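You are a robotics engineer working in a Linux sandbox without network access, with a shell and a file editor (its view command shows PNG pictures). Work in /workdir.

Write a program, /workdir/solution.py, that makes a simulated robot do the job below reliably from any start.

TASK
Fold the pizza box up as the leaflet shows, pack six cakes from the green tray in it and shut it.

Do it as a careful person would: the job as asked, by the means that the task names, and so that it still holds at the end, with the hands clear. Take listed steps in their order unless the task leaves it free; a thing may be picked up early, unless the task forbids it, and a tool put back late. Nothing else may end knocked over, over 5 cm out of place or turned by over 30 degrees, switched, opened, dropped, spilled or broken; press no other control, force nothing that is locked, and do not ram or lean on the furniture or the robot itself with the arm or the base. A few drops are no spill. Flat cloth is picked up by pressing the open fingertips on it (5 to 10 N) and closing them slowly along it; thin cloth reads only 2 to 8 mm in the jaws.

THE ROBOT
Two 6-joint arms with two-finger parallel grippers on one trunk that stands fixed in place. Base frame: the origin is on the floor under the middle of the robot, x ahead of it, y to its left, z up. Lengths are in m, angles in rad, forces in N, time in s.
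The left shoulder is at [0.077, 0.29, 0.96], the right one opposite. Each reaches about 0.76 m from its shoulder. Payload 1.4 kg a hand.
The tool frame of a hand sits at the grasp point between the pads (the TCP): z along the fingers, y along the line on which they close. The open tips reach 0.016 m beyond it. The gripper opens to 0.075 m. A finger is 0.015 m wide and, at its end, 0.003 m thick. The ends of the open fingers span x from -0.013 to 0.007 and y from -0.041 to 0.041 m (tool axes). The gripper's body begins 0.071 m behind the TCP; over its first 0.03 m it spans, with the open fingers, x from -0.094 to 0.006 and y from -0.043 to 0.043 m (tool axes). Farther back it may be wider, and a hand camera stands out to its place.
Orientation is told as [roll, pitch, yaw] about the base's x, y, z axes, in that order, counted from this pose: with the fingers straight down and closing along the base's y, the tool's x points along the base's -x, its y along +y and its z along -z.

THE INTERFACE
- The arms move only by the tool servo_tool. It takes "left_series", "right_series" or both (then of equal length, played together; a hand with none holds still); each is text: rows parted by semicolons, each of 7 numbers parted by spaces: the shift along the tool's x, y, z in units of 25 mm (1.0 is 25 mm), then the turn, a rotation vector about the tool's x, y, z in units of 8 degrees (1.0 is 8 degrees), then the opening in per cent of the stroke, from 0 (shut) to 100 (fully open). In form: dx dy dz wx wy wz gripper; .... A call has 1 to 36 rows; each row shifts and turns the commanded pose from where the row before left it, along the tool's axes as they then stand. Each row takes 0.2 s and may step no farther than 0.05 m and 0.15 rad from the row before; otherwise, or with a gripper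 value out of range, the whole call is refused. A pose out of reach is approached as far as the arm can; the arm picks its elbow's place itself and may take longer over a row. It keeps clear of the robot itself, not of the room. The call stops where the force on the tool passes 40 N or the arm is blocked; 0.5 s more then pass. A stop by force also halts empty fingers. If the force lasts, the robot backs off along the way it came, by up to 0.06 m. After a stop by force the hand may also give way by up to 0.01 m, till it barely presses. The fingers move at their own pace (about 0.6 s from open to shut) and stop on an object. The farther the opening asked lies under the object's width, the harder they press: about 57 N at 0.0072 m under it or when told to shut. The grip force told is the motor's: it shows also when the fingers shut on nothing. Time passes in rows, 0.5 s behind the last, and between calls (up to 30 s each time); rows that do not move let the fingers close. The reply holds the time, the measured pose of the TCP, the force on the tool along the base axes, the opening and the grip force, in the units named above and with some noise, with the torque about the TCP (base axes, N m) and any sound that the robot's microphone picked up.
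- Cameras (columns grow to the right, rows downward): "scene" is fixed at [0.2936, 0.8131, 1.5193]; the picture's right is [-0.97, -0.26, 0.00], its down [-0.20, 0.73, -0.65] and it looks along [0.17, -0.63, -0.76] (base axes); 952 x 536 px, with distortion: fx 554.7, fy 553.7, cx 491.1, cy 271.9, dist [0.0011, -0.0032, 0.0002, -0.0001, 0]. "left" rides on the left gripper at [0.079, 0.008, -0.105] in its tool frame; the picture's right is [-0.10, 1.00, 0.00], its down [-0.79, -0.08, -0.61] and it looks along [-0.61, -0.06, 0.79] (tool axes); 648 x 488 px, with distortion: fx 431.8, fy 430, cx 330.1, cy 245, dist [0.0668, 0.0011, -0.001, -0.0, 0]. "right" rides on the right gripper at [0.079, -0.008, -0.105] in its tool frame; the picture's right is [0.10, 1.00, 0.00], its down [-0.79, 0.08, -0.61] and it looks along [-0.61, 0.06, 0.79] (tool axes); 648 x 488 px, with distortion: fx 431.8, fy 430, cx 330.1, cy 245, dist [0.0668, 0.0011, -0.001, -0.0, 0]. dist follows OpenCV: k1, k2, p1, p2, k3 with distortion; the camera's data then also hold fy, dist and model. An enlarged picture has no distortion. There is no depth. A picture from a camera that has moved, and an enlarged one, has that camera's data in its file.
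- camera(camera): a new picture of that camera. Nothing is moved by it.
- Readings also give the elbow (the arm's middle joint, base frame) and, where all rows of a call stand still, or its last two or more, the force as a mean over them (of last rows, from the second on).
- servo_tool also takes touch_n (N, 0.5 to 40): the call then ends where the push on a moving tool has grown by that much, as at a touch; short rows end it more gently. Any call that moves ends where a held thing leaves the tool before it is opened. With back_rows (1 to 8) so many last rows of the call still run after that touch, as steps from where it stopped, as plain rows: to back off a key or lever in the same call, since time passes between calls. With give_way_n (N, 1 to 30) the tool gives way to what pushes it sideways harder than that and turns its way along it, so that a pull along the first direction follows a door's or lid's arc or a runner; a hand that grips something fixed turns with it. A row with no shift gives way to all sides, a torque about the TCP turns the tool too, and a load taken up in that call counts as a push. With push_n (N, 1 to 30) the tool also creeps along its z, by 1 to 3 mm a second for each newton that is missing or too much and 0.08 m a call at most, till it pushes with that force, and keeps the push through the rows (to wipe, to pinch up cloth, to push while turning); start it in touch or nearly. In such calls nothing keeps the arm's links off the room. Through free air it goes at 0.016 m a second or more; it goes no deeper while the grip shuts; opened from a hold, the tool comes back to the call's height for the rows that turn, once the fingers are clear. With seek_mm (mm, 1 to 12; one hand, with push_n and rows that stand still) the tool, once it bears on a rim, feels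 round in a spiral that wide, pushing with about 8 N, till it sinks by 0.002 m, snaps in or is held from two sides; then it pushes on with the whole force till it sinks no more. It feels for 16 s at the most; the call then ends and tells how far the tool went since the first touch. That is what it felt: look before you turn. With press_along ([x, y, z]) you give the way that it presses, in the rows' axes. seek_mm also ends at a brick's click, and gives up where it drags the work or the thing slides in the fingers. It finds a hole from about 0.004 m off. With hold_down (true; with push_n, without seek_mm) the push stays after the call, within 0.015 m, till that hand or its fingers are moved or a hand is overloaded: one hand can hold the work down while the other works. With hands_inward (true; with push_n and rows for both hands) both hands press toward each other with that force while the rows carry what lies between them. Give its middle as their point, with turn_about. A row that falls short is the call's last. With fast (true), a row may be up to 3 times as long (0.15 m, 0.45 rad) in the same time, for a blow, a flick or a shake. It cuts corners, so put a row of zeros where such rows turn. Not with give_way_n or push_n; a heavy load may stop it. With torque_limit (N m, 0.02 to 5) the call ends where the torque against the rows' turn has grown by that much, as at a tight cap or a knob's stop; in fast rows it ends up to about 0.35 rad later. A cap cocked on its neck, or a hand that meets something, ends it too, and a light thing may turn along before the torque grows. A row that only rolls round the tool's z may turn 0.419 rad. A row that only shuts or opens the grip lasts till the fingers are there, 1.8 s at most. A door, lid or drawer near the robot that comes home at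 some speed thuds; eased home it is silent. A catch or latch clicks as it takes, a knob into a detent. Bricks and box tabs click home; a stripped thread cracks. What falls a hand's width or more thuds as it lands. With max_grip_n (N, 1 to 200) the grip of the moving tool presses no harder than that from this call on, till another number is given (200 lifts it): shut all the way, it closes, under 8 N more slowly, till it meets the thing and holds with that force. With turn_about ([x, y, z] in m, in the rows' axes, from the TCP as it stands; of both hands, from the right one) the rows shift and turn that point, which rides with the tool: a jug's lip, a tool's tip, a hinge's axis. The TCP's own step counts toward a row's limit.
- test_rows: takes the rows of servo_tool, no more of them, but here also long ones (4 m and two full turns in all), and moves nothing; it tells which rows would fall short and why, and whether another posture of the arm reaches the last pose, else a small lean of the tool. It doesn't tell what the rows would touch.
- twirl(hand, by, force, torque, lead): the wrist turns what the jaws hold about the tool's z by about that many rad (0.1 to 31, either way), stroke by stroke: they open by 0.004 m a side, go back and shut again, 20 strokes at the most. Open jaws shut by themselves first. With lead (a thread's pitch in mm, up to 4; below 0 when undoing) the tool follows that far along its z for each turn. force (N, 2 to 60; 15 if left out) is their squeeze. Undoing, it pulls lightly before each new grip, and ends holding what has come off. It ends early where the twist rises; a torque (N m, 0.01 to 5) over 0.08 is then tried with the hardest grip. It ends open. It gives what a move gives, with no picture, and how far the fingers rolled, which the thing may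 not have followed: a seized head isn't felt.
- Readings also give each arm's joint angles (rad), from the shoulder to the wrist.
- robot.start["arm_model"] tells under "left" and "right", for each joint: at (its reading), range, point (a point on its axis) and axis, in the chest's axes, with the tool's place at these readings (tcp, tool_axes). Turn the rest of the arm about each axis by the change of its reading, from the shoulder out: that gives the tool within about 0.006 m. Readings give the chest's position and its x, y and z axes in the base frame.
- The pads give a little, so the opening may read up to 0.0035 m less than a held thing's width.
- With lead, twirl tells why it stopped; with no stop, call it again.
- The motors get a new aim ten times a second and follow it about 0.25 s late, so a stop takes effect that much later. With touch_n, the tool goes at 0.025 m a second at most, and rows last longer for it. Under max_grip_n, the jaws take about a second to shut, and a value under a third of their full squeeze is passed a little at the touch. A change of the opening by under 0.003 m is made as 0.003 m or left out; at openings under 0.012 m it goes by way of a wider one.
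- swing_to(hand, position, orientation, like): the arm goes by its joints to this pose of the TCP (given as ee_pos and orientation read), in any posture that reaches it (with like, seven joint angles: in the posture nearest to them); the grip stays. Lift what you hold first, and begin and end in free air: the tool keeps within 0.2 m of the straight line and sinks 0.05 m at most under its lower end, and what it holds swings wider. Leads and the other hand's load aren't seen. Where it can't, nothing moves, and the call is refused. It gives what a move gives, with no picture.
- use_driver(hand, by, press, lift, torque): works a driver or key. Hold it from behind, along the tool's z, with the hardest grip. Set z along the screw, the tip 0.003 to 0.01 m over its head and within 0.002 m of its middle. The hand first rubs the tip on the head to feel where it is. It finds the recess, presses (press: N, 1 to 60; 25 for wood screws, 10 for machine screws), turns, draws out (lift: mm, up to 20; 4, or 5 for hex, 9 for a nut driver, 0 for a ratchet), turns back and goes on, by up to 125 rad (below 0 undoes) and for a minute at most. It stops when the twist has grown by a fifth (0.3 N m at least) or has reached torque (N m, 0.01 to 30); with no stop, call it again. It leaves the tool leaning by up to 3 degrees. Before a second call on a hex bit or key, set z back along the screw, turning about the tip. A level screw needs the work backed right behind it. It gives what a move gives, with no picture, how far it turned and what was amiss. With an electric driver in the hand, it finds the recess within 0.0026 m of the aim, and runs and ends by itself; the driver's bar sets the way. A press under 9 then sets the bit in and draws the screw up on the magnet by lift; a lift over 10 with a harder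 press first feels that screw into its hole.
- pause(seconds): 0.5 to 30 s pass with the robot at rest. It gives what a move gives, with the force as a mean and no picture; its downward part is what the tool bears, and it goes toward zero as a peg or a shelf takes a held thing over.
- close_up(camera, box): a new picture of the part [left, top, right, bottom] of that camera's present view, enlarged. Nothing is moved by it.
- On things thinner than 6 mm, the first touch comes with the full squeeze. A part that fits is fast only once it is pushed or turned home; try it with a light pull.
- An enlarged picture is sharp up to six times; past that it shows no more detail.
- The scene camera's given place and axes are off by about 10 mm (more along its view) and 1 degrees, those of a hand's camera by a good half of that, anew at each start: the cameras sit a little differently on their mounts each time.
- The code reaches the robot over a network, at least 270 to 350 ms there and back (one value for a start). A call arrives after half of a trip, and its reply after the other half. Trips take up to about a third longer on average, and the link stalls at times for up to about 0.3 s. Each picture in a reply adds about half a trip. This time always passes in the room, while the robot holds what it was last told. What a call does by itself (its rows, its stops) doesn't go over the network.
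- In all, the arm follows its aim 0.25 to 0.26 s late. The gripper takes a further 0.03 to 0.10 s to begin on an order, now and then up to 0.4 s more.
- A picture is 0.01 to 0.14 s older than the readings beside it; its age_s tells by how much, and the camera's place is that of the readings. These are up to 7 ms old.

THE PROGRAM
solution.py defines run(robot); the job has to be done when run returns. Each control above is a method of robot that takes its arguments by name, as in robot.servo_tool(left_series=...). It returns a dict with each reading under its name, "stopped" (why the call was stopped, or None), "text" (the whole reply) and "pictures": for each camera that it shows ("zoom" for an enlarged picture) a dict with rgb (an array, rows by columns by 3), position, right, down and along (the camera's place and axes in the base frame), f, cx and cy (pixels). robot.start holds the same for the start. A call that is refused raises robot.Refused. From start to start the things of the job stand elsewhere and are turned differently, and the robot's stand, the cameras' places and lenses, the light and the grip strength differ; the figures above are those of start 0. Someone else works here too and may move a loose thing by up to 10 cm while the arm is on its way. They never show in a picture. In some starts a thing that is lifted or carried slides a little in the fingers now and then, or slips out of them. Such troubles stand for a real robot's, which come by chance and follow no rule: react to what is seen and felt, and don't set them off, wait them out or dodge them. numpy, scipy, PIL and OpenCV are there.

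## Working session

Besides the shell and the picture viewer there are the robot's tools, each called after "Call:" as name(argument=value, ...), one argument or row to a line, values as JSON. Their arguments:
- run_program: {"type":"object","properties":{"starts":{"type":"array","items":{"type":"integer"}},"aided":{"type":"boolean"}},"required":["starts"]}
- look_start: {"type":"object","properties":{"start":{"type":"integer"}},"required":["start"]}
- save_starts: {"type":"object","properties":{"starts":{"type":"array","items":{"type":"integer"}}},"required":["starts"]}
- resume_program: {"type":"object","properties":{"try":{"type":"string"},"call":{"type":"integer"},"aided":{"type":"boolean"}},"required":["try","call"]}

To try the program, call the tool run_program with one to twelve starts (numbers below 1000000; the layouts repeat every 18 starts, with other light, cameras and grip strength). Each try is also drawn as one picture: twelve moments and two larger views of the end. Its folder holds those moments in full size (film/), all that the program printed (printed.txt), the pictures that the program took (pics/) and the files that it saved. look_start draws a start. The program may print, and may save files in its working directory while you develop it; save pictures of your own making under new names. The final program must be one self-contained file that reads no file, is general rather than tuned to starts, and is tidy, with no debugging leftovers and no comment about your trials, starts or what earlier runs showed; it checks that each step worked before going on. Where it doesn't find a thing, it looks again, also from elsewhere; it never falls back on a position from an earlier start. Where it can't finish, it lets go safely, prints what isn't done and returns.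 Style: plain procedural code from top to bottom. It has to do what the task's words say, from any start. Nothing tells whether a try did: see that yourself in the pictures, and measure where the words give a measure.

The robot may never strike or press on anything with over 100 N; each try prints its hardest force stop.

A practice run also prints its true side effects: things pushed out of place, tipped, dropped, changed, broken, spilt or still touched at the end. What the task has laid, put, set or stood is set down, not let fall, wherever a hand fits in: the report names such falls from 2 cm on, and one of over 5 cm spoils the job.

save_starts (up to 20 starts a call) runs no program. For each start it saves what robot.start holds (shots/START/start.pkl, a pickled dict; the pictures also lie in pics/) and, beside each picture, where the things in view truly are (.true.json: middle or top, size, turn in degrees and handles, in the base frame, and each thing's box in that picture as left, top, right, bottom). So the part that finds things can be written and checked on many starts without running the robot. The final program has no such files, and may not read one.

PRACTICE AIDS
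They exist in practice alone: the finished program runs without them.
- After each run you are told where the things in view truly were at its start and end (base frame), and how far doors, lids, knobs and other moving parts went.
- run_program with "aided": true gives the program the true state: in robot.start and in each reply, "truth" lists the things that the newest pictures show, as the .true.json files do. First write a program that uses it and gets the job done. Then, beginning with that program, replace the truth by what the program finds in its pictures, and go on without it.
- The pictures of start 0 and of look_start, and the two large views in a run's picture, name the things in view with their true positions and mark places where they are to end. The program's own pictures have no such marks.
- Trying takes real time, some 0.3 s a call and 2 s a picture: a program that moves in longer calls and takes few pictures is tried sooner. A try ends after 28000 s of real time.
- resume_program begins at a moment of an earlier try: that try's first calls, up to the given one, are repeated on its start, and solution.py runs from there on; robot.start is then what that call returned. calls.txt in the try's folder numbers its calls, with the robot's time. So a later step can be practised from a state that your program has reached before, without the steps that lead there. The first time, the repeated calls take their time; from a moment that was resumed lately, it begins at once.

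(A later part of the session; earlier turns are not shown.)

```bash
cd /workdir; cat dev/mot.py dev/act.py dev/card.py
```

```text
# The robot's last reply, what each hand was last told, and what is known of the work place.
S = {'left end': 0.63, 'clear': np.ones(GRID.shape[:2]), 'edge': 0.1, 'cakes': [], 'clicks': 0, 'tries': 0}
FRICTION = np.array([0.0035, 0.015, 0.011, 0.012, 0.009, 0.008])
FLEX = np.array([0.0005, 0.0005, 0.00025])


class Trouble(Exception):
    pass


def pose(tip, R, grip=0.0, push=(0, 0, 0), twist=(0, 0, 0)):
    """What a hand is to do: fingertip place, axes, opening (m), and the force and torque it is to exert."""
    return np.array(tip, float), R, grip, np.array([*push, *twist], float)


def measured(hand):
    return true_pose(hand, *read_pose(S['reply'], hand))


def resync(hand, grip):
    S['aim', hand] = pose(*measured(hand), grip)
    S['sent', hand] = read_pose(S['reply'], hand)
    S['slack', hand], S['trim', hand], S['unsure', hand] = np.zeros(6), np.zeros(3), 1.0


def take_stock(hand, reply):
    """Rows are steps from the commanded pose, which a stop changes; an arm at rest in free air shows where that pose now is."""
    sent, read = (joints(hand, *p)[0] for p in (S['sent', hand], read_pose(reply, hand)))
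    S['sent', hand] = chain(hand, sent + S['unsure', hand] * (read + S['slack', hand] - sent))[:2]
    S['unsure', hand] = max(0.2, S['unsure', hand] / 2)


def begin(robot):
    S['robot'], S['reply'] = robot, robot.start
    for hand in HANDS:
        resync(hand, min(0.075, robot.start[hand + '_grip_width']))


def readings(hand, aim):
    """The joint readings at which the hand truly is at this pose, and their margin to a limit."""
    q, margin = joints(hand, aim[0] - X[hand][6:9], aim[1])
    q = q - joint_errors(hand, q)
    return q, min(margin + 0.1, joints(hand, *chain(hand, q)[:2])[1])


def strained(hand, aim, slack=0.0):
    """The pose to ask of the soft arm so that it comes to `aim` and pushes as wanted there."""
    q = readings(hand, (aim[0] + FLEX * aim[3][:3], aim[1]))[0]
    tip, _, points, axes = chain(hand, q)
    torque = np.cross(axes, tip - points) @ aim[3][:3] + axes @ aim[3][3:]
    return pose(*chain(hand, q + torque / STIFFNESS + slack)[:2], aim[2])


def command(hand, aim):
    moved = readings(hand, aim)[0] - readings(hand, S['aim', hand])[0]
    S['slack', hand] = np.clip(S['slack', hand] + 3 * moved, -FRICTION, FRICTION)
    return strained(hand, (aim[0] + S['trim', hand], *aim[1:]), S['slack', hand])[:2]


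def between(a, b, step, turn):
    w = Rotation.from_matrix(a[1].T @ b[1]).as_rotvec()
    n = int(np.ceil(max(1e-6, np.linalg.norm(b[0] - a[0]) / step, np.linalg.norm(w) / turn, np.linalg.norm(b[3][:3] - a[3][:3]) / 3)))
    return [(a[0] + (b[0] - a[0]) * k, a[1] @ Rotation.from_rotvec(w * k).as_matrix(), a[2] + (b[2] - a[2]) * k, a[3] + (b[3] - a[3]) * k)
            for k in np.arange(1, n + 1) / n]


def through(hand, poses, step=0.03, turn=0.1):
    poses = [S['aim', hand], *poses]
    return [p for a, b in zip(poses, poses[1:]) for p in between(a, b, step, turn)]


def row(hand, aim):
    (a, A), (b, B) = S['sent', hand], command(hand, aim)
    shift = A.T @ (b - B @ TIP - a + A @ TIP)
    turn = Rotation.from_matrix(A.T @ B).as_rotvec()
    part = min(1.0, 0.049 / max(np.linalg.norm(shift), 1e-9), 0.148 / max(np.linalg.norm(turn), 1e-9))
    B = A @ Rotation.from_rotvec(turn * part).as_matrix()
    S['sent', hand], S['aim', hand] = (a - A @ TIP + A @ shift * part + B @ TIP, B), aim
    return ' '.join('%.5f' % x for x in [*shift * part / 0.025, *np.degrees(turn * part) / 8, np.clip(aim[2] / 0.00075, 0, 100)])


def play(paths, carrying=False, again=True, **options):
    """Runs the hands along their lists of poses, while a hand that has none keeps up its push.
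    A hand that presses down so hard that it takes itself for blocked eases off, and the move goes on."""
    paths = {hand: paths.get(hand, [S['aim', hand]]) for hand in HANDS if hand in paths or S['aim', hand][3].any()}
    n = max(len(path) for path in paths.values())
    paths = {hand: path + path[-1:] * (n - len(path)) for hand, path in paths.items()}
    check(paths)  #D
    series = {hand + '_series': ';'.join(row(hand, aim) for aim in path[:36]) for hand, path in paths.items()}
    reply = S['reply'] = S['robot'].servo_tool(**series, **options)
    S['clicks'] += reply['text'].count('click')
    log()  #D
    astray = [hand for hand in HANDS if reply['stopped'] or hand + ' hand out of reach' in reply['text']]
    for hand in astray:
        resync(hand, S['aim', hand][2])
    stop = re.search(r'row (\d+) \((\w+) hand.*(left the tool|was blocked)', reply['stopped'] or '')
    if stop and stop[3] == 'was blocked' and again and paths[stop[2]][-1][3][2] < -5:
        paths[stop[2]] = [(*aim[:3], 0.75 * aim[3]) for aim in paths[stop[2]]]
    elif reply['stopped'] and (carrying or not stop or stop[3] == 'was blocked'):
        raise Trouble(reply['stopped'])
    done = int(stop[1]) - 1 if stop else min(n - bool(astray and again), 36)
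    if done < n:
        if astray:
            play({hand: through(hand, [path[done]]) + [path[done]] for hand, path in paths.items()}, carrying, False, **options)
        play({hand: path[done:] for hand, path in paths.items()}, carrying, not astray, **options)


def go(hand, *poses, step=0.03, turn=0.1, wait=0, **options):
    play({hand: through(hand, poses, step, turn) + [poses[-1]] * wait}, **options)


def settle(hand, *poses, **options):
    """Goes through these poses in free air and from then on makes up for what the soft arm lies off the last."""
    go(hand, *poses, wait=2, **options)
    S['trim', hand] = np.clip(S['trim', hand] + poses[-1][0] - measured(hand)[0], -0.015, 0.015)


FINGER_BALLS = [(-0.003, 0.003, -0.006, 0.006), (-0.012, 0.007, -0.03, 0.011), (-0.012, 0.012, -0.062, 0.016), (-0.04, 0.01, -0.062, 0.014),
                (-0.072, 0.01, -0.075, 0.013), (-0.01, 0.025, -0.095, 0.018), (-0.075, 0.025, -0.095, 0.018)]
HAND_BALLS = [(x, y, -0.105, 0.021) for x in (-0.014, -0.074) for y in (-0.024, 0.024)] + [
    (-0.044, 0, -0.135, 0.032), (-0.044, 0, -0.17, 0.034), (0.087, 0, -0.13, 0.024), (0.04, 0, -0.135, 0.01)]


def spheres(hand, aim):
    """Balls (x, y, z, radius) that cover the arm at this pose, from the fingertips to the shoulder."""
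    tip, R, gap = aim[:3]
    _, _, points, axes = chain(hand, joints(hand, tip, R)[0])
    balls = np.array([(x, side * (y + gap / 2), z, r) for x, y, z, r in FINGER_BALLS for side in (-1, 1)] + HAND_BALLS)
    balls[:, :3] = tip + balls[:, :3] @ R.T
    arm = [points[4] + axes[4] * 0.05 * np.sign(axes[4] @ (points[1] - points[0] + UP * 0.02))]
    arm += [points[k] + (points[k - 1] - points[k]) * (i + 1) / n for k, n in ((4, 2), (3, 6), (2, 6)) for i in range(n)]
    return np.vstack([balls, np.c_[arm, [0.048] + [0.036] * 14]])


def claimed(hand, aim):
    """The balls where the robot takes the arm to be when it is sent to this pose."""
    return spheres(hand, strained(hand, aim))


def apart(a, b):
    return (cdist(a[:, :3], b[:, :3]) - a[:, 3:] - b[:, 3]).min()


def off_card(balls, frames=None, but=()):
    turns, shifts = frames or panel_frames()
    local = np.einsum('kji,nkj->nki', turns, balls[:, None, :3] - shifts)
    return (np.linalg.norm(local - np.clip(local, *BOUNDS), axis=2) - balls[:, 3:])[:, [name not in but for name in NAMES]].min()


def off_room(balls):
    """The room that the balls leave to the trunk and the arms' mounts on it, which the robot keeps even its fingers well off,
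    to the left end of the work place and to the leaflet, which leans back."""
    x, y, z, radius = np.minimum(balls[:-8], [9, 9, 9, 0.036]).T
    trunk = np.linalg.norm(np.maximum([x - 0.164, abs(y) - 0.43, z - 0.86], 0), axis=0)
    mounts = np.linalg.norm([x - 0.06, abs(y) - 0.3, np.maximum(z - 0.96, 0)], axis=0) - 0.064
    leaflet = sample(S['clear'], (balls[None, :-8, :2] - GRID[0, 0, :2]) / CELL)[0] + 0.25 * (z - TABLE)
    return min((np.minimum(trunk, mounts) - np.maximum(radius, 0.02 * (radius > 0))).min(), (np.minimum(leaflet, S['left end'] - y) - radius).min())


def taken(hand, aim):
    """The balls of an arm at this pose, together with those of the pose that it is sent to for it."""
    return np.vstack([claimed(hand, aim), spheres(hand, aim)])


def leeway(hand, aim):
    return min(off_room(spheres(hand, aim)), off_room(claimed(hand, aim)))


GAZE = unit([-0.36, 0.0, 0.93])
EYE = np.array([0.079, 0.0, -0.121])
OPEN = 0.075
SHOTS = {'left': [(0, -0.09, 0, 0, 15), (0.06, -0.06, -85, 0, 25), (-0.06, 0.04, -85, 0, -15), (0, 0.11, 0, 30, 0), (0, 0.06, 0, -30, 0),
                  (0.06, 0.2, 85, 0, 25), (-0.06, 0.1, 85, 0, -15), (0, 0.26, 0, 0, 0)],
         'right': [(0, -0.12, 0, 0, 15), (-0.06, -0.09, -70, 0, 10), (-0.06, -0.04, 70, 0, 10), (0, -0.04, 0, 25, 10), (0, -0.06, 0, -25, 10),
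                   (-0.04, -0.12, 0, 0, -15), (0, 0.04, 0, 0, 25)]}
PARK = {'left': np.array([0.24, 0.5, 0.98]), 'right': np.array([0.26, -0.42, 0.94])}


def facing(x):
    """Axes of an upright tool whose x points this way."""
    return np.array([unit(x), cross(-UP, unit(x)), -UP]).T


def outward(hand, point):
    return unit((point - SHOULDER[hand]) * [1, 1, 0])


def best(options):
    """The option with the highest merit, which comes first in each. On a further try a near rival may win."""
    if not (options := list(options)):
        raise Trouble('no arm reaches there')
    return max(options, key=lambda option: option[0] + 0.003 * S['tries'] * np.random.randn())


def margin(hand, *poses):
    return min(readings(hand, aim)[1] for aim in poses)


def eased(hand, aim, pivot=None, limit=60):
    """The pose, leaned toward the shoulder about its tip or a pivot as far as the arm needs to reach it."""
    pivot = aim[0] if pivot is None else pivot
    turns = (rot(cross(outward(hand, aim[0]), UP), lean) for lean in range(0, limit + 1, 2))
    poses = ((pivot + T @ (aim[0] - pivot), T @ aim[1], *aim[2:]) for T in turns)
    return next((p for p in poses if margin(hand, p) > 0.05), aim)


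def viewing(hand, point, R, distance=0.3):
    return eased(hand, pose(point - R @ (EYE + GAZE * distance), R, OPEN), point)


def other(hand):
    return HANDS[hand == 'left']


def raised(hand, aim, height):
    return eased(hand, pose([*aim[0][:2], max(aim[0][2], TABLE + height)], aim[1], aim[2]))


def parked(hand):
    return pose(PARK[hand], facing(-outward(hand, PARK[hand])), S['aim', hand][2])


def route(hand, aim):
    """A way through free air to this pose, and the room that it leaves beyond what is needed."""
    start, rest, frames = pose(*S['aim', hand][:3]), taken(other(hand), S['aim', other(hand)]), panel_frames()

    def room(p):
        balls, told = spheres(hand, p), claimed(hand, p)
        return np.array([apart(told, rest) - 0.04, off_card(balls, frames) - 0.025, min(off_room(balls), off_room(told)) - 0.015,
                         (balls[:, 2] - balls[:, 3]).min() - TABLE - 0.05, margin(hand, p) * 0.1])

    excused = np.minimum(np.minimum(room(start), room(aim)) - 0.003, 0)
    best = -np.inf, None
    for stops in [[]] + [[raised(hand, p, height) for p in (start, aim)] for height in (0.15, 0.22, 0.3)] + [
            [raised(hand, start, height), parked(hand), raised(hand, aim, height)] for height in (0.1, 0.3)]:
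        q = [joints(hand, *p[:2])[0] for p in [start, *stops, aim]]
        way = [pose(*chain(hand, a + (b - a) * k)[:2], aim[2]) for a, b in zip(q, q[1:])
               for k in np.linspace(0, 1, 2 + int(np.linalg.norm((b - a) * [1.3, 1.3, 1, 1, 1, 1]) / 0.13))[1:]]
        best = max(best, (min((room(p) - excused).min() for p in way), way), key=lambda option: option[0])
        if best[0] >= 0:
            break
    return best[::-1]


def park(hand):
    S['trim', hand] = np.zeros(3)
    go(hand, *route(hand, parked(hand))[0], step=0.045, turn=0.145)


def make_room(hand, aim, needed=False):
    """Parks the other arm if it is idle and in the way of this pose."""
    idle = S['aim', other(hand)]
    if not idle[3].any() and (needed or apart(claimed(hand, aim), claimed(other(hand), idle)) < 0.033):
        park(other(hand))


def travel(hand, aim, *then, **options):
    """Goes to a pose through free air, and on through further poses in straight lines."""
    make_room(hand, aim, route(hand, aim)[1] < 0)
    way, room = route(hand, aim)
    S['trim', hand] = np.zeros(3)
    if room < -0.005: note('TIGHT route', hand, round(room * 1000))  #D
    go(hand, *way, *then, step=0.045, turn=0.145, **options)


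def picture(name):
    reply = {**S['reply'], **S['robot'].camera(camera=name)}
    logpic(name, reply)  #D
    if name in HANDS:
        take_stock(name, reply)
    return reply


def snap(name):
    reply = picture(name)
    return view_of(name, reply['pictures'][name], reply)


def overview(hand, point, back, distance):
    """A picture of this point from above, taken from farther off where the card is in the way, or an arm that holds it."""
    def merit(aim):
        return min(apart(taken(hand, aim), taken(other(hand), rest)), 0.05) * rest[3].any() + min(off_card(spheres(hand, aim)), 0.03) + min(margin(hand, aim), 0)

    out, rest = outward(hand, point), S['aim', other(hand)]
    travel(hand, max((viewing(hand, point + [0, aside, 0], rot(out, -300 * aside) @ rot(cross(out, UP), back) @ facing(-out), distance + more)
                      for aside in (0, 0.03, 0.06, 0.09, 0.12) for more in (0, 0.025, 0.05, 0.075)), key=merit), wait=1)
    return snap(hand)


def survey(hand, pairs, ends):
    """Calibrates an arm from pictures of the flat blank."""
    replies = []
    for u, v, roll, sideways, back in SHOTS[hand]:
        point = on_box(u, v)
        out = outward(hand, point)
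        aims = (viewing(hand, point, rot(out, sideways * k) @ rot(cross(out, UP), 5 + (back - 5) * k) @ rot(UP, roll) @ facing(-out)) for k in (1, 0.6, 0.2))
        if aim := next((aim for aim in aims if leeway(hand, aim) > 0.02 and margin(hand, aim) > 0.03), None):
            travel(hand, aim, wait=1)
            replies.append(picture(hand))
    views = calibrate(hand, replies, pairs, ends)
    for hand in HANDS:
        S['calibrated', hand], S['aim', hand] = X[hand], pose(*measured(hand), OPEN)
    return views


def get_bearings():
    """Finds the blank, the leaflet and the table's edge, and calibrates both arms."""
    pictures = [view_of(name, S['reply']['pictures'][name], S['reply']) for name in ('scene', 'left')]
    for y in (0.2, 0.05, 0.35):
        if any(map(find_box, pictures)):
            S['left end'] = max(0.63, X['box'][1] + 0.47)
            find_leaflet(pictures[0])
            pairs, ends = [], []
            if (views := survey('left', pairs, ends)) and survey('right', pairs, ends):
                park('right')
                park('left')
                if MOCK: return mock_bearings()  #D
                find_edge(views)
                scene = snap('scene')
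                refine([scene], {'wobble': WOBBLE * 8}, (20, 12, 6, 3))
                if support(scene) > 0.7:
                    find_leaflet(scene)
                X['wobble'] = np.zeros(6)
                bearings_info()  #D
                return
        park('right')
        view = overview('left', np.array([0.4, y, TABLE]), 10, 0.42)
        park('left')
        pictures = [snap('scene'), view]
    raise Trouble('the flat box was not found')


def inspect(*hinges, hands=HANDS[::-1], guesses=({},)):
    """Looks at the box from above, finds it anew and measures these hinges."""
    for back, distance in (15, 0.36), (0, 0.44), (30, 0.4):
        middle = placed(RIM, RIM_PANEL)[np.isin(RIM_PANEL, [0, *map(NAMES.index, hinges)])].mean(0)
        views = [overview(hand, middle - 0.02 * outward(hand, middle), back, distance) for hand in hands]
        if MOCK: return  #D
        found = locate(views, hinges, guesses)
        found = compare(hinges, found)  #D
        X.update({hand: S['calibrated', hand] for hand in hands})
        if found:
            return
    raise Trouble('the box was lost from sight')


def look(*hands):
    """A last look from just over the work."""
    if MOCK: return  #D
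    views = [snap(hand) for hand in hands]
    X.update({hand: S['calibrated', hand] for hand in hands})
    fit(views, [], np.array([0.003, 0.003, 0.02]), (10, 6, 3))
    if look_info(views): return  #D
    if support(*views) < 0.42:
        raise Trouble('the box is not where it was')


def note_cakes(view):
    """Brings the list of cakes up to date where this view shows the table."""
    found = cakes_in(view)
    if MOCK: return mock_cakes(view)  #D
    cakes_info(view, found)  #D
    for cake in S['cakes']:
        shown = sample(view['open'], project(view, cake + CUBE[None] * [0.02, 0.02, 0] + UP * 0.028)).all()
        if not shown and all(np.linalg.norm(cake - fresh) > 0.04 for fresh in found):
            found.append(cake)
    S['cakes'] = found


def find_cakes():
    """Looks over the table to the right of the box, and farther round, till six cakes are known."""
    for shift in (0, 0), (0, 0), (-0.09, 0), (0.07, -0.08), (0.07, 0.1), (-0.05, -0.14), (-0.05, 0.18):
        loose = [cake for cake in S['cakes'] if np.linalg.norm(cake - on_box(0, 0)) > 0.13]
        middle = np.mean(loose, 0) if loose else np.array([0.42, max(X['box'][1] - 0.36, -0.25), TABLE])
        point = np.clip(middle + [*shift, 0], [0.3, -0.35, 0], [0.6, 0.2, 1])
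        note_cakes(overview('right', point, 10, 0.4))
        if len(S['cakes']) == 6:
            return
    raise Trouble('six cakes were not found')


TABLE = 0.74
HALF_CARD = 0.0015


def blank():
    """Panels of the flat blank as name: (parent, outline in m). An outline starts with its hinge and runs anticlockwise.
    The box frame has u across the blank, v from the front wall to the lid and z up."""
    panels = {
        'base': (None, [(-101.5, -81.5), (101.5, -81.5), (101.5, 81.5), (-101.5, 81.5)]),
        'front wall': ('base', [(101.5, -81.5), (-101.5, -81.5), (-101.5, -132.5), (101.5, -132.5)]),
        'wall top': ('front wall', [(97.3, -132.5), (-97.3, -132.5), (-97.1, -139.5), (97.1, -139.5)]),
        'inner wall': ('wall top', [(97.1, -139.5), (-97.1, -139.5), (-95.1, -188), (-73, -188), (-71.4, -191), (-39.8, -191), (-38, -188),
                                    (38, -188), (39.8, -191), (71.4, -191), (73, -188), (95.1, -188)]),
        'back wall': ('base', [(-101.5, 81.5), (101.5, 81.5), (101.5, 132.5), (-101.5, 132.5)]),
        'lid': ('back wall', [(-97.5, 132.5), (97.5, 132.5), (97.5, 285.8), (-97.5, 285.8)]),
        'lid flap': ('lid', [(-92, 285.8), (92, 285.8), (80.7, 328.8), (-80.7, 328.8)])}
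    for name, parent, outline in [
            ('side', 'base', [(101.5, 78.3), (101.5, -78.3), (152.4, -78.3), (152.4, 78.3)]),
            ('front ear', 'side', [(150.6, -78.3), (104.8, -78.3), (104.8, -136.5), (140, -136.5), (150.6, -117)]),
            ('back ear', 'side', [(104.8, 78.3), (150.6, 78.3), (150.6, 117), (140, 136.5), (104.8, 136.5)]),
            ('wing', 'lid', [(97.5, 279), (97.5, 137.8), (104.7, 139), (113, 144), (124, 156), (140.6, 186), (140.6, 262)])]:
        mirrored = [(-u, v) for u, v in outline[1::-1] + outline[:1:-1]]
        for where, points in (('far ', outline), ('near ', mirrored)):
            panels[where + name] = (where + parent if parent == 'side' else parent, points)
    return {name: (parent, np.array([(u / 1000, v / 1000, HALF_CARD) for u, v in points])) for name, (parent, points) in panels.items()}


PANELS = blank()


def inside(outline, points):
    hull = outline if len(outline) < 12 else outline[[0, 1, 2, -1]]
    edges = np.roll(hull, -1, 0) - hull
    d = points[:, None] - hull
    return (edges[:, 0] * d[..., 1] - edges[:, 1] * d[..., 0] > 0).all(1)


def rims():
    """Points along the panels' outlines, the direction into the card at each, its panel and, on a crease, the panel that hinges there."""
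    slots = [np.array([(u, -0.0735, HALF_CARD), (u + 0.0365, -0.0735, HALF_CARD), (u + 0.0365, -0.0785, HALF_CARD), (u, -0.0785, HALF_CARD)])
             for u in (-0.074, 0.0375)]
    points = []
    for k, outline in [*enumerate(OUTLINES), *((0, slot) for slot in slots)]:
        for a, b in zip(outline, np.roll(outline, -1, 0)):
            n, inward = int(np.linalg.norm(b - a) / 0.005), np.cross(UP, unit(b - a))
            for p in (a + (b - a) * (i + 0.5) / n for i in range(n)):
                hinges = [max(k, j) for j, other in enumerate(OUTLINES) if j != k and inside(other, (p - 0.001 * inward)[None])[0]]
                points.append((p, inward, k, max(hinges, default=0)))
    return [np.array(column) for column in zip(*points)]


NAMES, OUTLINES = list(PANELS), [outline for _, outline in PANELS.values()]
BOUNDS = [np.array([end(outline, 0) for outline in OUTLINES]) for end in (np.min, np.max)]
RIM, RIM_INWARD, RIM_PANEL, RIM_HINGE = rims()

# What is estimated from pictures: the box's place (x, y, turn), its hinge angles (degrees), each arm's errors
# (joint offsets, shift of its base, its camera's seat) and the wobble of one view.
X = {'box': np.zeros(3), 'left': np.zeros(15), 'right': np.zeros(15), 'wobble': np.zeros(6), **{name: np.zeros(1) for name in NAMES[1:]}}


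def angle_of(name):
    return X[name][0]


def believe(name, angle):
    X[name] = np.array([angle], float)


def box_frame():
    return np.array([*X['box'][:2], TABLE]), turned(UP * X['box'][2])


def on_box(u, v, z=0.0):
    origin, B = box_frame()
    return origin + B @ [u, v, z]


def panel_frames(angles={}):
    """Turn and shift that take each panel from the flat blank to where it is, or would be with these hinge angles."""
    frames = {'base': box_frame()[::-1]}
    for name in NAMES[1:]:
        parent, outline = PANELS[name]
        A, a = frames[parent]
        R = rot(outline[1] - outline[0], angles.get(name, angle_of(name)))
        frames[name] = A @ R, a + A @ (outline[0] - R @ outline[0])
    return [np.array(column) for column in zip(*frames.values())]


def lineage(name):
    return [name] + lineage(PANELS[name][0]) if name else []


def placed(points, panels, frames=None):
    turns, shifts = frames or panel_frames()
    return np.einsum('nij,nj->ni', turns[panels], points) + shifts[panels]
```

```bash
cd /workdir; cat dev/see.py dev/see2.py
```

```text
ARM_DOUBT = np.array([0.015, 0.018, 0.014, 0.04, 0.04, 0.04, 0.008, 0.006, 0.006, 0.004, 0.004, 0.007, 0.008, 0.008, 0.008])
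SAG = np.array([(0, 0, 0), (0.005, 0.003, 0.001), (0, 0.01, 0.003), (0, 0, 0.016), (0, 0, 0), (0, 0, 0)])
NUDGE = 0.25 * ARM_DOUBT * (np.arange(15) < 9) + 1e-6
WOBBLE = np.array([0.001, 0.001, 0.001, 0.005, 0.005, 0.005])
BOX_DOUBT = np.array([0.05, 0.05, 0.3])
PALE = np.float32([-0.5, 1.0, 0.5])
CUBE = np.array([(x, y, z) for x in (-1, 1) for y in (-1, 1) for z in (-1, 1)])
FINGER = np.array([(0.006, -0.001, 0.001), (0.006, 0.004, 0.001), (-0.012, 0.004, 0.001), (-0.012, -0.001, 0.001), (0.008, -0.003, -0.076),
                   (0.008, 0.027, -0.076), (-0.085, -0.003, -0.072), (-0.085, 0.02, -0.072), (0.008, 0.027, -0.065)])
FINGER_ENDS = np.array([(0.005, -0.0395, 0.0), (0.005, 0.0395, 0.0)])
FINGER_OUTLINES = [[(-50, 62), (-38, 48), (-6, 2), (0, 0), (6, 2), (12, 24), (13, 64)], [(-4, 66), (-8, 24), (-6, 3), (0, 0), (7, 3), (45, 51), (60, 64)]]


def read_pose(reply, hand):
    R = Rotation.from_euler('xyz', reply[hand + '_orientation']).as_matrix() @ DOWN
    return np.array(reply[hand + '_ee_pos']) + R @ TIP, R


def joint_errors(hand, q):
    """How far the joints stand from their readings: by their offsets, and sagging under the arm's weight."""
    return X[hand][:6] + SAG @ np.sin(np.cumsum(q[1:4]) - [0, 0.2405, 0])


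def true_pose(hand, tip, R):
    q = joints(hand, tip, R)[0]
    tip, R = chain(hand, q + joint_errors(hand, q))[:2]
    return tip + X[hand][6:9], R


def blot(view, points):
    hull = cv2.convexHull(np.clip(project(view, points), -9999, 9999).astype(np.int32))
    cv2.fillPoly(view['open'], [hull], 0)
    cv2.polylines(view['open'], [hull], True, 0, 16)


def view_of(name, picture, reply):
    """A picture with what is needed to place its camera, the logarithms of its colours, and where it is free of the robot."""
    view = dict(picture, name=name, panels=NAMES, axes=np.array([picture['right'], picture['down'], picture['along']], float).T)
    view['logs'] = np.log(cv2.GaussianBlur(np.asarray(picture['rgb'], np.float32), (0, 0), 1.0) + 5)
    view['open'] = np.zeros(view['logs'].shape[:2], np.float32)
    view['open'][4:410 if name in HANDS else -4, 4:-4] = 1
    if name in HANDS:
        view['tool'] = read_pose(reply, name)
    eye, axes = lens(view)
    for hand in HANDS:
        tip, R = true_pose(hand, *read_pose(reply, hand))
        for sign in (-1, 1):
            blot(view, tip + ((FINGER + [0, reply[hand + '_grip_width'] / 2, 0]) * [1, sign, 1]) @ R.T)
        for *centre, radius in spheres(hand, (tip, R, reply[hand + '_grip_width']))[10:] if hand != name else []:
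            if unit(centre - eye) @ axes[:, 2] > 0.55:
                blot(view, centre + CUBE * radius)
    return view


def lens(view):
    """Place and axes of a view's camera under the present estimates."""
    position, axes = np.array(view['position'], float), view['axes']
    seat = X[view['name']][-6:] + X['wobble'] if view['name'] in HANDS else X['wobble']
    position, axes = position + axes @ seat[:3], axes @ turned(seat[3:])
    if view['name'] in HANDS:
        tip, R = true_pose(view['name'], *view['tool'])
        change = R @ view['tool'][1].T
        position, axes = tip + change @ (position - view['tool'][0]), change @ axes
    return position, axes


def project(view, points):
    position, axes = lens(view)
    q = (points - position) @ axes
    xy = q[..., :2] / np.maximum(q[..., 2:], 0.01)
    k = view.get('dist', (0, 0))
    r2 = np.minimum((xy ** 2).sum(-1, keepdims=True), 2.0)
    return xy * (1 + k[0] * r2 + k[1] * r2 ** 2) * [view['f'], view.get('fy', view['f'])] + [view['cx'], view['cy']]


def sample(image, pixels):
    flat = np.clip(pixels, -9999, 9999).reshape(-1, pixels.shape[-2], 2).astype(np.float32)
    return cv2.remap(image, flat, None, cv2.INTER_LINEAR, borderMode=cv2.BORDER_REPLICATE).reshape(pixels.shape[:-1] + image.shape[2:])


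def visible_rim(view):
    """Those points on the cut edges and bent creases of the view's panels that the camera sees: their places in the blank, their panels,
    their pixels, the normals there, and whether they lie flat on the table."""
    eye = lens(view)[0]
    turns, shifts = frames = panel_frames()
    eyes = np.einsum('nji,nj->ni', turns, eye - shifts)
    sharp = np.array([True] + [angle_of(name) > 25 for name in NAMES[1:]])
    keep = np.isin(NAMES, view['panels'])[RIM_PANEL] & sharp[RIM_HINGE]
    points, inward, panel = RIM[keep], RIM_INWARD[keep], RIM_PANEL[keep]
    points[:, 2] += np.sign(eyes[panel, 2] - HALF_CARD) * HALF_CARD
    world = placed(points, panel, frames)
    pixels = project(view, world)
    seen = sample(view['open'], pixels[None])[0] > 0.5
    for k in np.flatnonzero(~np.isclose(turns[:, 2, 2], 1, atol=0.002) | (shifts[:, 2] > TABLE + 0.01)):
        local = (world - shifts[k]) @ turns[k]
        part = (HALF_CARD - local[:, 2]) / (eyes[k, 2] - local[:, 2] + 1e-9)
        seen &= ~((panel != k) & (part > 0) & (part < 1) & inside(OUTLINES[k], local + part[:, None] * (eyes[k] - local)))
    along, across = (project(view, placed(points + way * 0.001, panel, frames)) - pixels for way in (np.cross(inward, UP), inward))
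    length = np.linalg.norm(along, axis=1, keepdims=True) + 1e-9
    normal = along[:, ::-1] * [-1, 1] / length * np.sign(along[:, :1] * across[:, 1:] - along[:, 1:] * across[:, :1])
    seen &= length[:, 0] * np.linalg.norm(world - eye, axis=1) > 0.00045 * view['f']
    flat = (world[:, 2] < TABLE + 0.005) & (RIM_HINGE[keep] == 0)
    return [column[seen] for column in (points, panel, pixels, normal, flat)]


def colour_steps(view, pixels, normal, offsets):
    """How the picture's colours change across the rim, at these offsets along each normal."""
    places, along = pixels[:, None] + normal[:, None] * offsets[:, None], normal[:, None, ::-1] * [-2, 2]
    steps = sum(side * sample(view['logs'], places + side * 1.5 * normal[:, None] + k * along) for k in (-1, 0, 1) for side in (-1, 1)) / 3
    return steps * sample(view['open'], places)[..., None]


def contrast(steps, flat):
    """Flat card is mostly paler than the table."""
    return np.maximum(steps @ PALE * flat[:, None], np.linalg.norm(steps, axis=2) * np.where(flat, 0.45, 0.6)[:, None])


def match(view, reach):
    """Pairs the visible rim points with the picture's edges within reach (pixels)."""
    points, panel, pixels, normal, flat = visible_rim(view)
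    if not len(points):
        return view, points, panel, pixels, normal, 0
    offsets = np.arange(-reach, reach + 0.1, 0.5)
    strength = 1 - 0.12 / (0.12 + contrast(colour_steps(view, pixels, normal, offsets), flat))
    best = (strength * np.exp(-0.5 * (offsets / reach) ** 2 * ((reach > 4) | ~flat[:, None]))).argmax(1)
    good = (strength[np.arange(len(best)), best] > 0.28) & (best > 0) & (best < len(offsets) - 1)
    return view, points[good], panel[good], (pixels + normal * offsets[best][:, None])[good], normal[good], len(points)


def misfit(pairs):
    frames = panel_frames()
    return np.concatenate([[]] + [((project(view, placed(points, panel, frames)) - pixels) * normal).sum(1) for view, points, panel, pixels, normal, _ in pairs])


def solve(pairs, priors, scale, ends=(), weight=0.5):
    """Adjusts the estimates named in priors (name: (expected value, doubt)) to the paired points and the ends of the fingers."""
    centre, doubt = (np.concatenate([np.broadcast_to(prior[k], X[name].shape) for name, prior in priors.items()]) for k in (0, 1))
    cuts = np.cumsum([len(X[name]) for name in priors])[:-1]

    def residual(x):
        X.update(zip(priors, np.split(centre + x * doubt, cuts)))
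        error = misfit(pairs) / scale
        return np.concatenate([weight * np.sign(error) * np.sqrt(np.log1p(error ** 2)), x, finger_misfit(ends)])

    residual(least_squares(residual, (np.concatenate([X[name] for name in priors]) - centre) / doubt, max_nfev=12, xtol=1e-4).x)


def refine(views, doubts, reaches=(12, 7, 4, 3)):
    priors = {name: (X[name].copy(), doubt) for name, doubt in doubts.items()}
    for reach in reaches:
        solve([match(view, reach) for view in views], priors, max(1.2, reach / 3))


def support(*views):
    """What part of the rim points in view lie on edges of the pictures; toward a half where there are few."""
    pairs = [match(view, 3) for view in views]
    return ((abs(misfit(pairs)) < 2).sum() + 10) / (sum(pair[-1] for pair in pairs) + 20)


def edge_field(view, blur):
    """For each pixel, the doubled direction of the edges near it, and the slope toward pale."""
    slopes = np.gradient(view['logs'], axis=(1, 0))
    xx, yy, xy = ((a * b).sum(2) for a, b in (slopes[:1] * 2, slopes[1:] * 2, slopes))
    lines = np.dstack([xx - yy, 2 * xy]) * (view['open'] / (xx + yy + 0.03 ** 2))[..., None]
    field = cv2.GaussianBlur(np.dstack([lines * 0.06, *(slope @ PALE * view['open'] for slope in slopes)]), (0, 0), blur) * np.float32(2.5 * blur)
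    return field / (np.linalg.norm(field.reshape(*field.shape[:2], 2, 2), axis=3).repeat(2, 2) + 0.2)


def search_box(view, shift, turn, step):
    """Puts the box where its rim fits the picture best, within this shift and turn."""
    points, panel, _, normal, flat = (column[::2] for column in visible_rim(dict(view, open=np.ones_like(view['open']))))
    centre = box_frame()[0]
    world = placed(points, panel) - centre
    field = edge_field(view, np.clip(0.4 * step * view['f'] / np.linalg.norm(lens(view)[0] - centre), 1.5, 8))
    steps = np.arange(-round(shift / step), round(shift / step) + 1) * step
    shifts = np.stack(np.meshgrid(steps, steps, [0.0]), -1).reshape(-1, 3)
    best = -np.inf
    for angle in np.arange(-round(turn / step / 4), round(turn / step / 4) + 1) * step * 4:
        a = np.arctan2(normal[:, 1], normal[:, 0]) - angle
        pattern = np.c_[np.cos(2 * a), np.sin(2 * a), 0.5 * flat * np.cos(a), 0.5 * flat * np.sin(a)]
        score = np.einsum('snk,nk->s', sample(field, project(view, centre + world @ turned(UP * angle).T + shifts[:, None])), pattern)
        if score.max() > best:
            best, change = score.max(), [*shifts[score.argmax()][:2], angle]
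    X['box'] = X['box'] + change


def finger_pixels(hand, views):
    """Where the ends of the open fingers are in that hand's pictures."""
    slopes = [np.sqrt(sum((d ** 2).sum(2) for d in np.gradient(view['logs'], axis=(0, 1)))) for view in views]
    edges = sum(slope / (slope + 0.05) for slope in slopes).astype(np.float32)
    tip, R = true_pose(hand, *views[0]['tool'])
    sign = 1 if hand == 'left' else -1
    found = []
    for outline, (x, y) in zip(FINGER_OUTLINES[::sign], project(views[0], tip + FINGER_ENDS @ R.T).astype(int)):
        pattern = cv2.polylines(np.zeros((141, 141), np.float32), [np.int32(np.multiply(outline, [sign, 1]) + 70)], False, 1, 2)
        score = cv2.filter2D(edges, -1, pattern - cv2.GaussianBlur(pattern, (0, 0), 3))[y - 60:y + 61, x - 60:x + 61]
        found.append(np.add(cv2.minMaxLoc(score)[3], [x - 60, y - 60]))
    return np.array(found)


def finger_misfit(ends):
    """How far the ends of the fingers, given as (view, pixels) for each hand, are seen from where they should be."""
    poses = ((view, pixels, *true_pose(view['name'], *view['tool'])) for view, pixels in ends)
    return np.ravel([project(view, tip + FINGER_ENDS @ R.T) - pixels for view, pixels, tip, R in poses]) / 1.5


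def calibrate(hand, replies, pairs, ends):
    """Adds an arm's pictures of its fingers and of the box to the evidence and solves for the arms' errors and the box's place.
    Returns the views, if they agree with the result."""
    views = [view_of(hand, reply['pictures'][hand], reply) for reply in replies]
    ends.append((views[0], finger_pixels(hand, views)))
    solve([], {hand: (0, ARM_DOUBT)}, 1, ends[-1:])
    views = [view_of(hand, reply['pictures'][hand], reply) for reply in replies]
    own, priors = [], {hand: (0, ARM_DOUBT), **({} if pairs else {'box': (X['box'], BOX_DOUBT)})}
    for view in views:
        box, arm = X['box'], X[hand]
        for pitch, swing in itertools.product((0, 0.05, -0.05, 0.1, -0.1), (0, 0.06, -0.06)) if not own else [(0, 0)]:
            X[hand] = arm + pitch * np.eye(15)[3] + swing * np.eye(15)[4]
            search_box(view, 0.05 if not own else 0.03, 0.16, 0.005)
            refine([view], {'box': BOX_DOUBT, 'wobble': WOBBLE * 10}, (16, 10, 6, 3))
            found = [match(view, 3)] if support(view) > 0.68 else []
            X['box'], X[hand], X['wobble'] = box, arm, np.zeros(6)
            if found:
                own += found
                solve(own, priors, 20, ends[-1:])
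                break
    pairs += own
    solve(pairs, {'box': (X['box'], BOX_DOUBT), **{view['name']: (0, ARM_DOUBT) for view, _ in ends}}, 3, ends)
    note('calibrated', hand, len(replies), len(own), round(np.mean(abs(misfit(own)) < 5), 2), np.round(X[hand] * 1000))  #D
    return views if own and np.mean(abs(misfit(own)) < 5) * len(own) > 0.65 * len(views) else []


def evidence(view, slack):
    """The log odds that the rim lies on sharp edges of the picture, give or take some pixels, and how much of it is in view.
    Rim points that fall together count once."""
    _, _, pixels, normal, flat = visible_rim(view)
    if not len(pixels):
        return np.zeros(2)
    steps = colour_steps(view, pixels, normal, np.arange(-slack - 4.5, slack + 4.6, 1.5))
    sharp = contrast(steps[:, 3:-3] - (steps[:, :-6] + steps[:, 6:]) / 2, flat).max(1)
    weights = 1 / np.exp(-cdist(pixels, pixels, 'sqeuclidean') / 18).sum(1)
    return np.array([1.5 * np.log(np.clip(sharp / 0.1, 0.19, 2.7)) @ weights, weights.sum()])


def agreement(views, slack=1.5):
    return sum(evidence(view, slack) for view in views)


def without(views, hinges):
    """The views, leaving out the panels that turn with these hinges."""
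    return [dict(view, panels=[name for name in NAMES if set(lineage(name)).isdisjoint(hinges)]) for view in views]


def likely_angles(views, name, state):
    """The estimates with this hinge at each angle where the pictures agree better than just beside it, and how well."""
    X.update(state)
    outline = PANELS[name][1]
    span = np.ptp(np.vstack([PANELS[other][1] for other in views[0]['panels'] if name in lineage(other)]) @ cross(UP, unit(outline[1] - outline[0])))
    options = []
    for angle in np.arange(-45 if name.endswith('ear') else 0, 112, np.degrees(0.004 / max(span, 0.04))):
        believe(name, angle)
        options.append((agreement(views, 3)[0], dict(X)))
    return [option for i, option in enumerate(options) if option[0] >= max(odds for odds, _ in options[max(i - 1, 0):i + 2])]


def fit(views, hinges, doubt, reaches):
    """Adjusts the box's place, these hinges and, a little, the arms that took the views."""
    priors = {'box': (X['box'], doubt), **{view['name']: (S['calibrated', view['name']], NUDGE) for view in views}, **{name: (X[name], 10.0) for name in hinges}}
    for reach in reaches:
        solve([match(view, reach) for view in views], priors, max(1.2, reach / 3), weight=0.2)


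def locate(views, hinges, guesses):
    """Finds the box by its known panels, near where it was or else farther off. Then measures these hinges one by one, keeping the
    likeliest few shapes, starting from each guess at further hinges. True if the box was found."""
    before, unknown, fits = dict(X), [*hinges, *guesses[0]], []
    known = without(views, unknown)
    for search, view in itertools.product([(0.024, 0.12, 0.004), (0.06, 0.25, 0.005), (0.14, 0.7, 0.007)], known):
        X.update(before)
        search_box(view, *search)
        fit(known, [], BOX_DOUBT, (16, 10, 6, 3))
        fits.append((*agreement(known), dict(X)))
        odds, count, state = max(fits, key=lambda option: option[0])
        if odds > count * (0.9 - 0.1 * len(fits)):
            break
    note('locate', hinges, np.round([odds / max(count, 1) for odds, count, _ in fits], 2))  #D
    S['fits'] = [odds / max(count, 1) for odds, count, _ in fits]  #D
    shapes = [{**state, **{name: np.array([angle], float) for name, angle in guess.items()}} for guess in guesses]
    for i, name in enumerate(hinges):
        options = [option for state in shapes for option in likely_angles(without(views, hinges[i + 1:]), name, state)]
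        shapes = [state for _, state in sorted(options, key=lambda option: -option[0])[:3]]
    fits = []
    for state in shapes:
        X.update(state)
        fit(views, unknown, BOX_DOUBT, (6, 4, 3))
        fits.append((*agreement(views), dict(X)))
    odds, count, state = max(fits, key=lambda option: option[0])
    S['fits'].append(odds / max(count, 1))  #D
    X.update(state if odds > 0.15 * count else before)
    return odds > 0.15 * count


CELL = 0.002
GRID = np.stack(np.meshgrid(np.arange(0.1, 0.9, CELL), np.arange(-0.6, 0.75, CELL), [TABLE]), -1)[:, :, 0]


def from_above(view, height):
    """A picture's colours and where it is free of the robot, drawn over a grid at this height above the table."""
    pixels = project(view, GRID + UP * height)
    return sample(view['logs'], pixels), sample(view['open'], pixels)


def ring_mean(image, inner, outer):
    radius = np.hypot(*np.mgrid[-outer:outer + 1, -outer:outer + 1])
    ring = np.float32((radius >= inner) & (radius <= outer))
    return cv2.filter2D(image, -1, ring / ring.sum())


def cakes_in(view):
    """Where cakes stand: each has an orange bar in the middle of a pale disc."""
    logs, free = from_above(view, 0.031)
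    orange = logs[..., 0] - logs[..., 2]
    pale = ring_mean(orange, 6.5, 9)
    spread = np.sqrt(np.maximum(ring_mean(orange ** 2, 6.5, 9) - pale ** 2, 0))
    score = (ring_mean(orange, 0, 2) - pale - 2 * spread) * (ring_mean(free, 0, 7) > 0.95) * (S['clear'] > 0.015) * (GRID[..., 1] > -0.48)
    cakes = []
    for i, j in np.argwhere((score > 0.3) & (score == cv2.dilate(score, np.ones((15, 15))))):
        patch = np.s_[max(i - 7, 0):i + 8, max(j - 7, 0):j + 8]
        bar = orange[patch] > (orange[i, j] + pale[i, j]) / 2
        cakes.append(GRID[patch][bar].mean(0) + UP * 0.0035)
    return cakes


def table_map(view):
    """The table from above: its colours against those of the flat blank, where the blank is, and where the picture shows it."""
    logs, free = from_above(view, 0.0)
    logs, free = cv2.blur(logs, (3, 3)), free > 0.5
    local = ((GRID - box_frame()[0]) @ box_frame()[1]).reshape(-1, 3)
    card = np.any([inside(outline, local) for outline in OUTLINES], 0).reshape(free.shape)
    return logs - np.median(logs[card & free], 0), card, free


def find_leaflet(view):
    """Maps how far each place on the table is from the white leaflet behind the blank."""
    logs, card, free = table_map(view)
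    red, green, blue = np.moveaxis(logs, 2, 0)
    white = (blue - red > 0.15) & (blue > -0.1) & (green - red < 0.3) & free & ~card & (GRID[..., 0] > X['box'][0] + 0.1) & (GRID[..., 1] > -0.33)
    patches = cv2.findContours(cv2.morphologyEx(np.uint8(white), cv2.MORPH_CLOSE, np.ones((5, 5))), cv2.RETR_EXTERNAL, cv2.CHAIN_APPROX_SIMPLE)[0]
    if patches:
        region = cv2.fillPoly(np.zeros(white.shape, np.uint8), [cv2.convexHull(max(patches, key=cv2.contourArea))], 1)
        S['clear'] = (cv2.distanceTransform(1 - region, cv2.DIST_L2, 5) - cv2.distanceTransform(region, cv2.DIST_L2, 5)) * CELL


def find_box(view):
    """Searches a picture of the table for the box; True if it is there."""
    X['box'] = np.array([0.44, 0.18, 0.0])
    search_box(view, 0.24, 0.9, 0.008)
    refine([view], {'box': BOX_DOUBT, 'wobble': WOBBLE * 8}, (7, 4, 3))
    found = support(view) > 0.8
    X['wobble'] = np.zeros(6)
    return found


def find_edge(views):
    """Finds how far ahead the table begins: its wood is warmer in colour than the floor and the robot."""
    beside, table, seen = abs(GRID[..., 1] - X['box'][1]) < 0.2, 1.0, 1.0
    for logs, card, free in map(table_map, views):
        table = table + (((logs[..., 0] - logs[..., 2] > -0.1) | card) & free & beside).sum(0)
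        seen = seen + (free & beside).sum(0)
    S['edge'] = GRID[0, (table < 0.5 * seen) & (GRID[0, :, 0] < X['box'][0] - 0.13), 0].max(initial=0.1)
```

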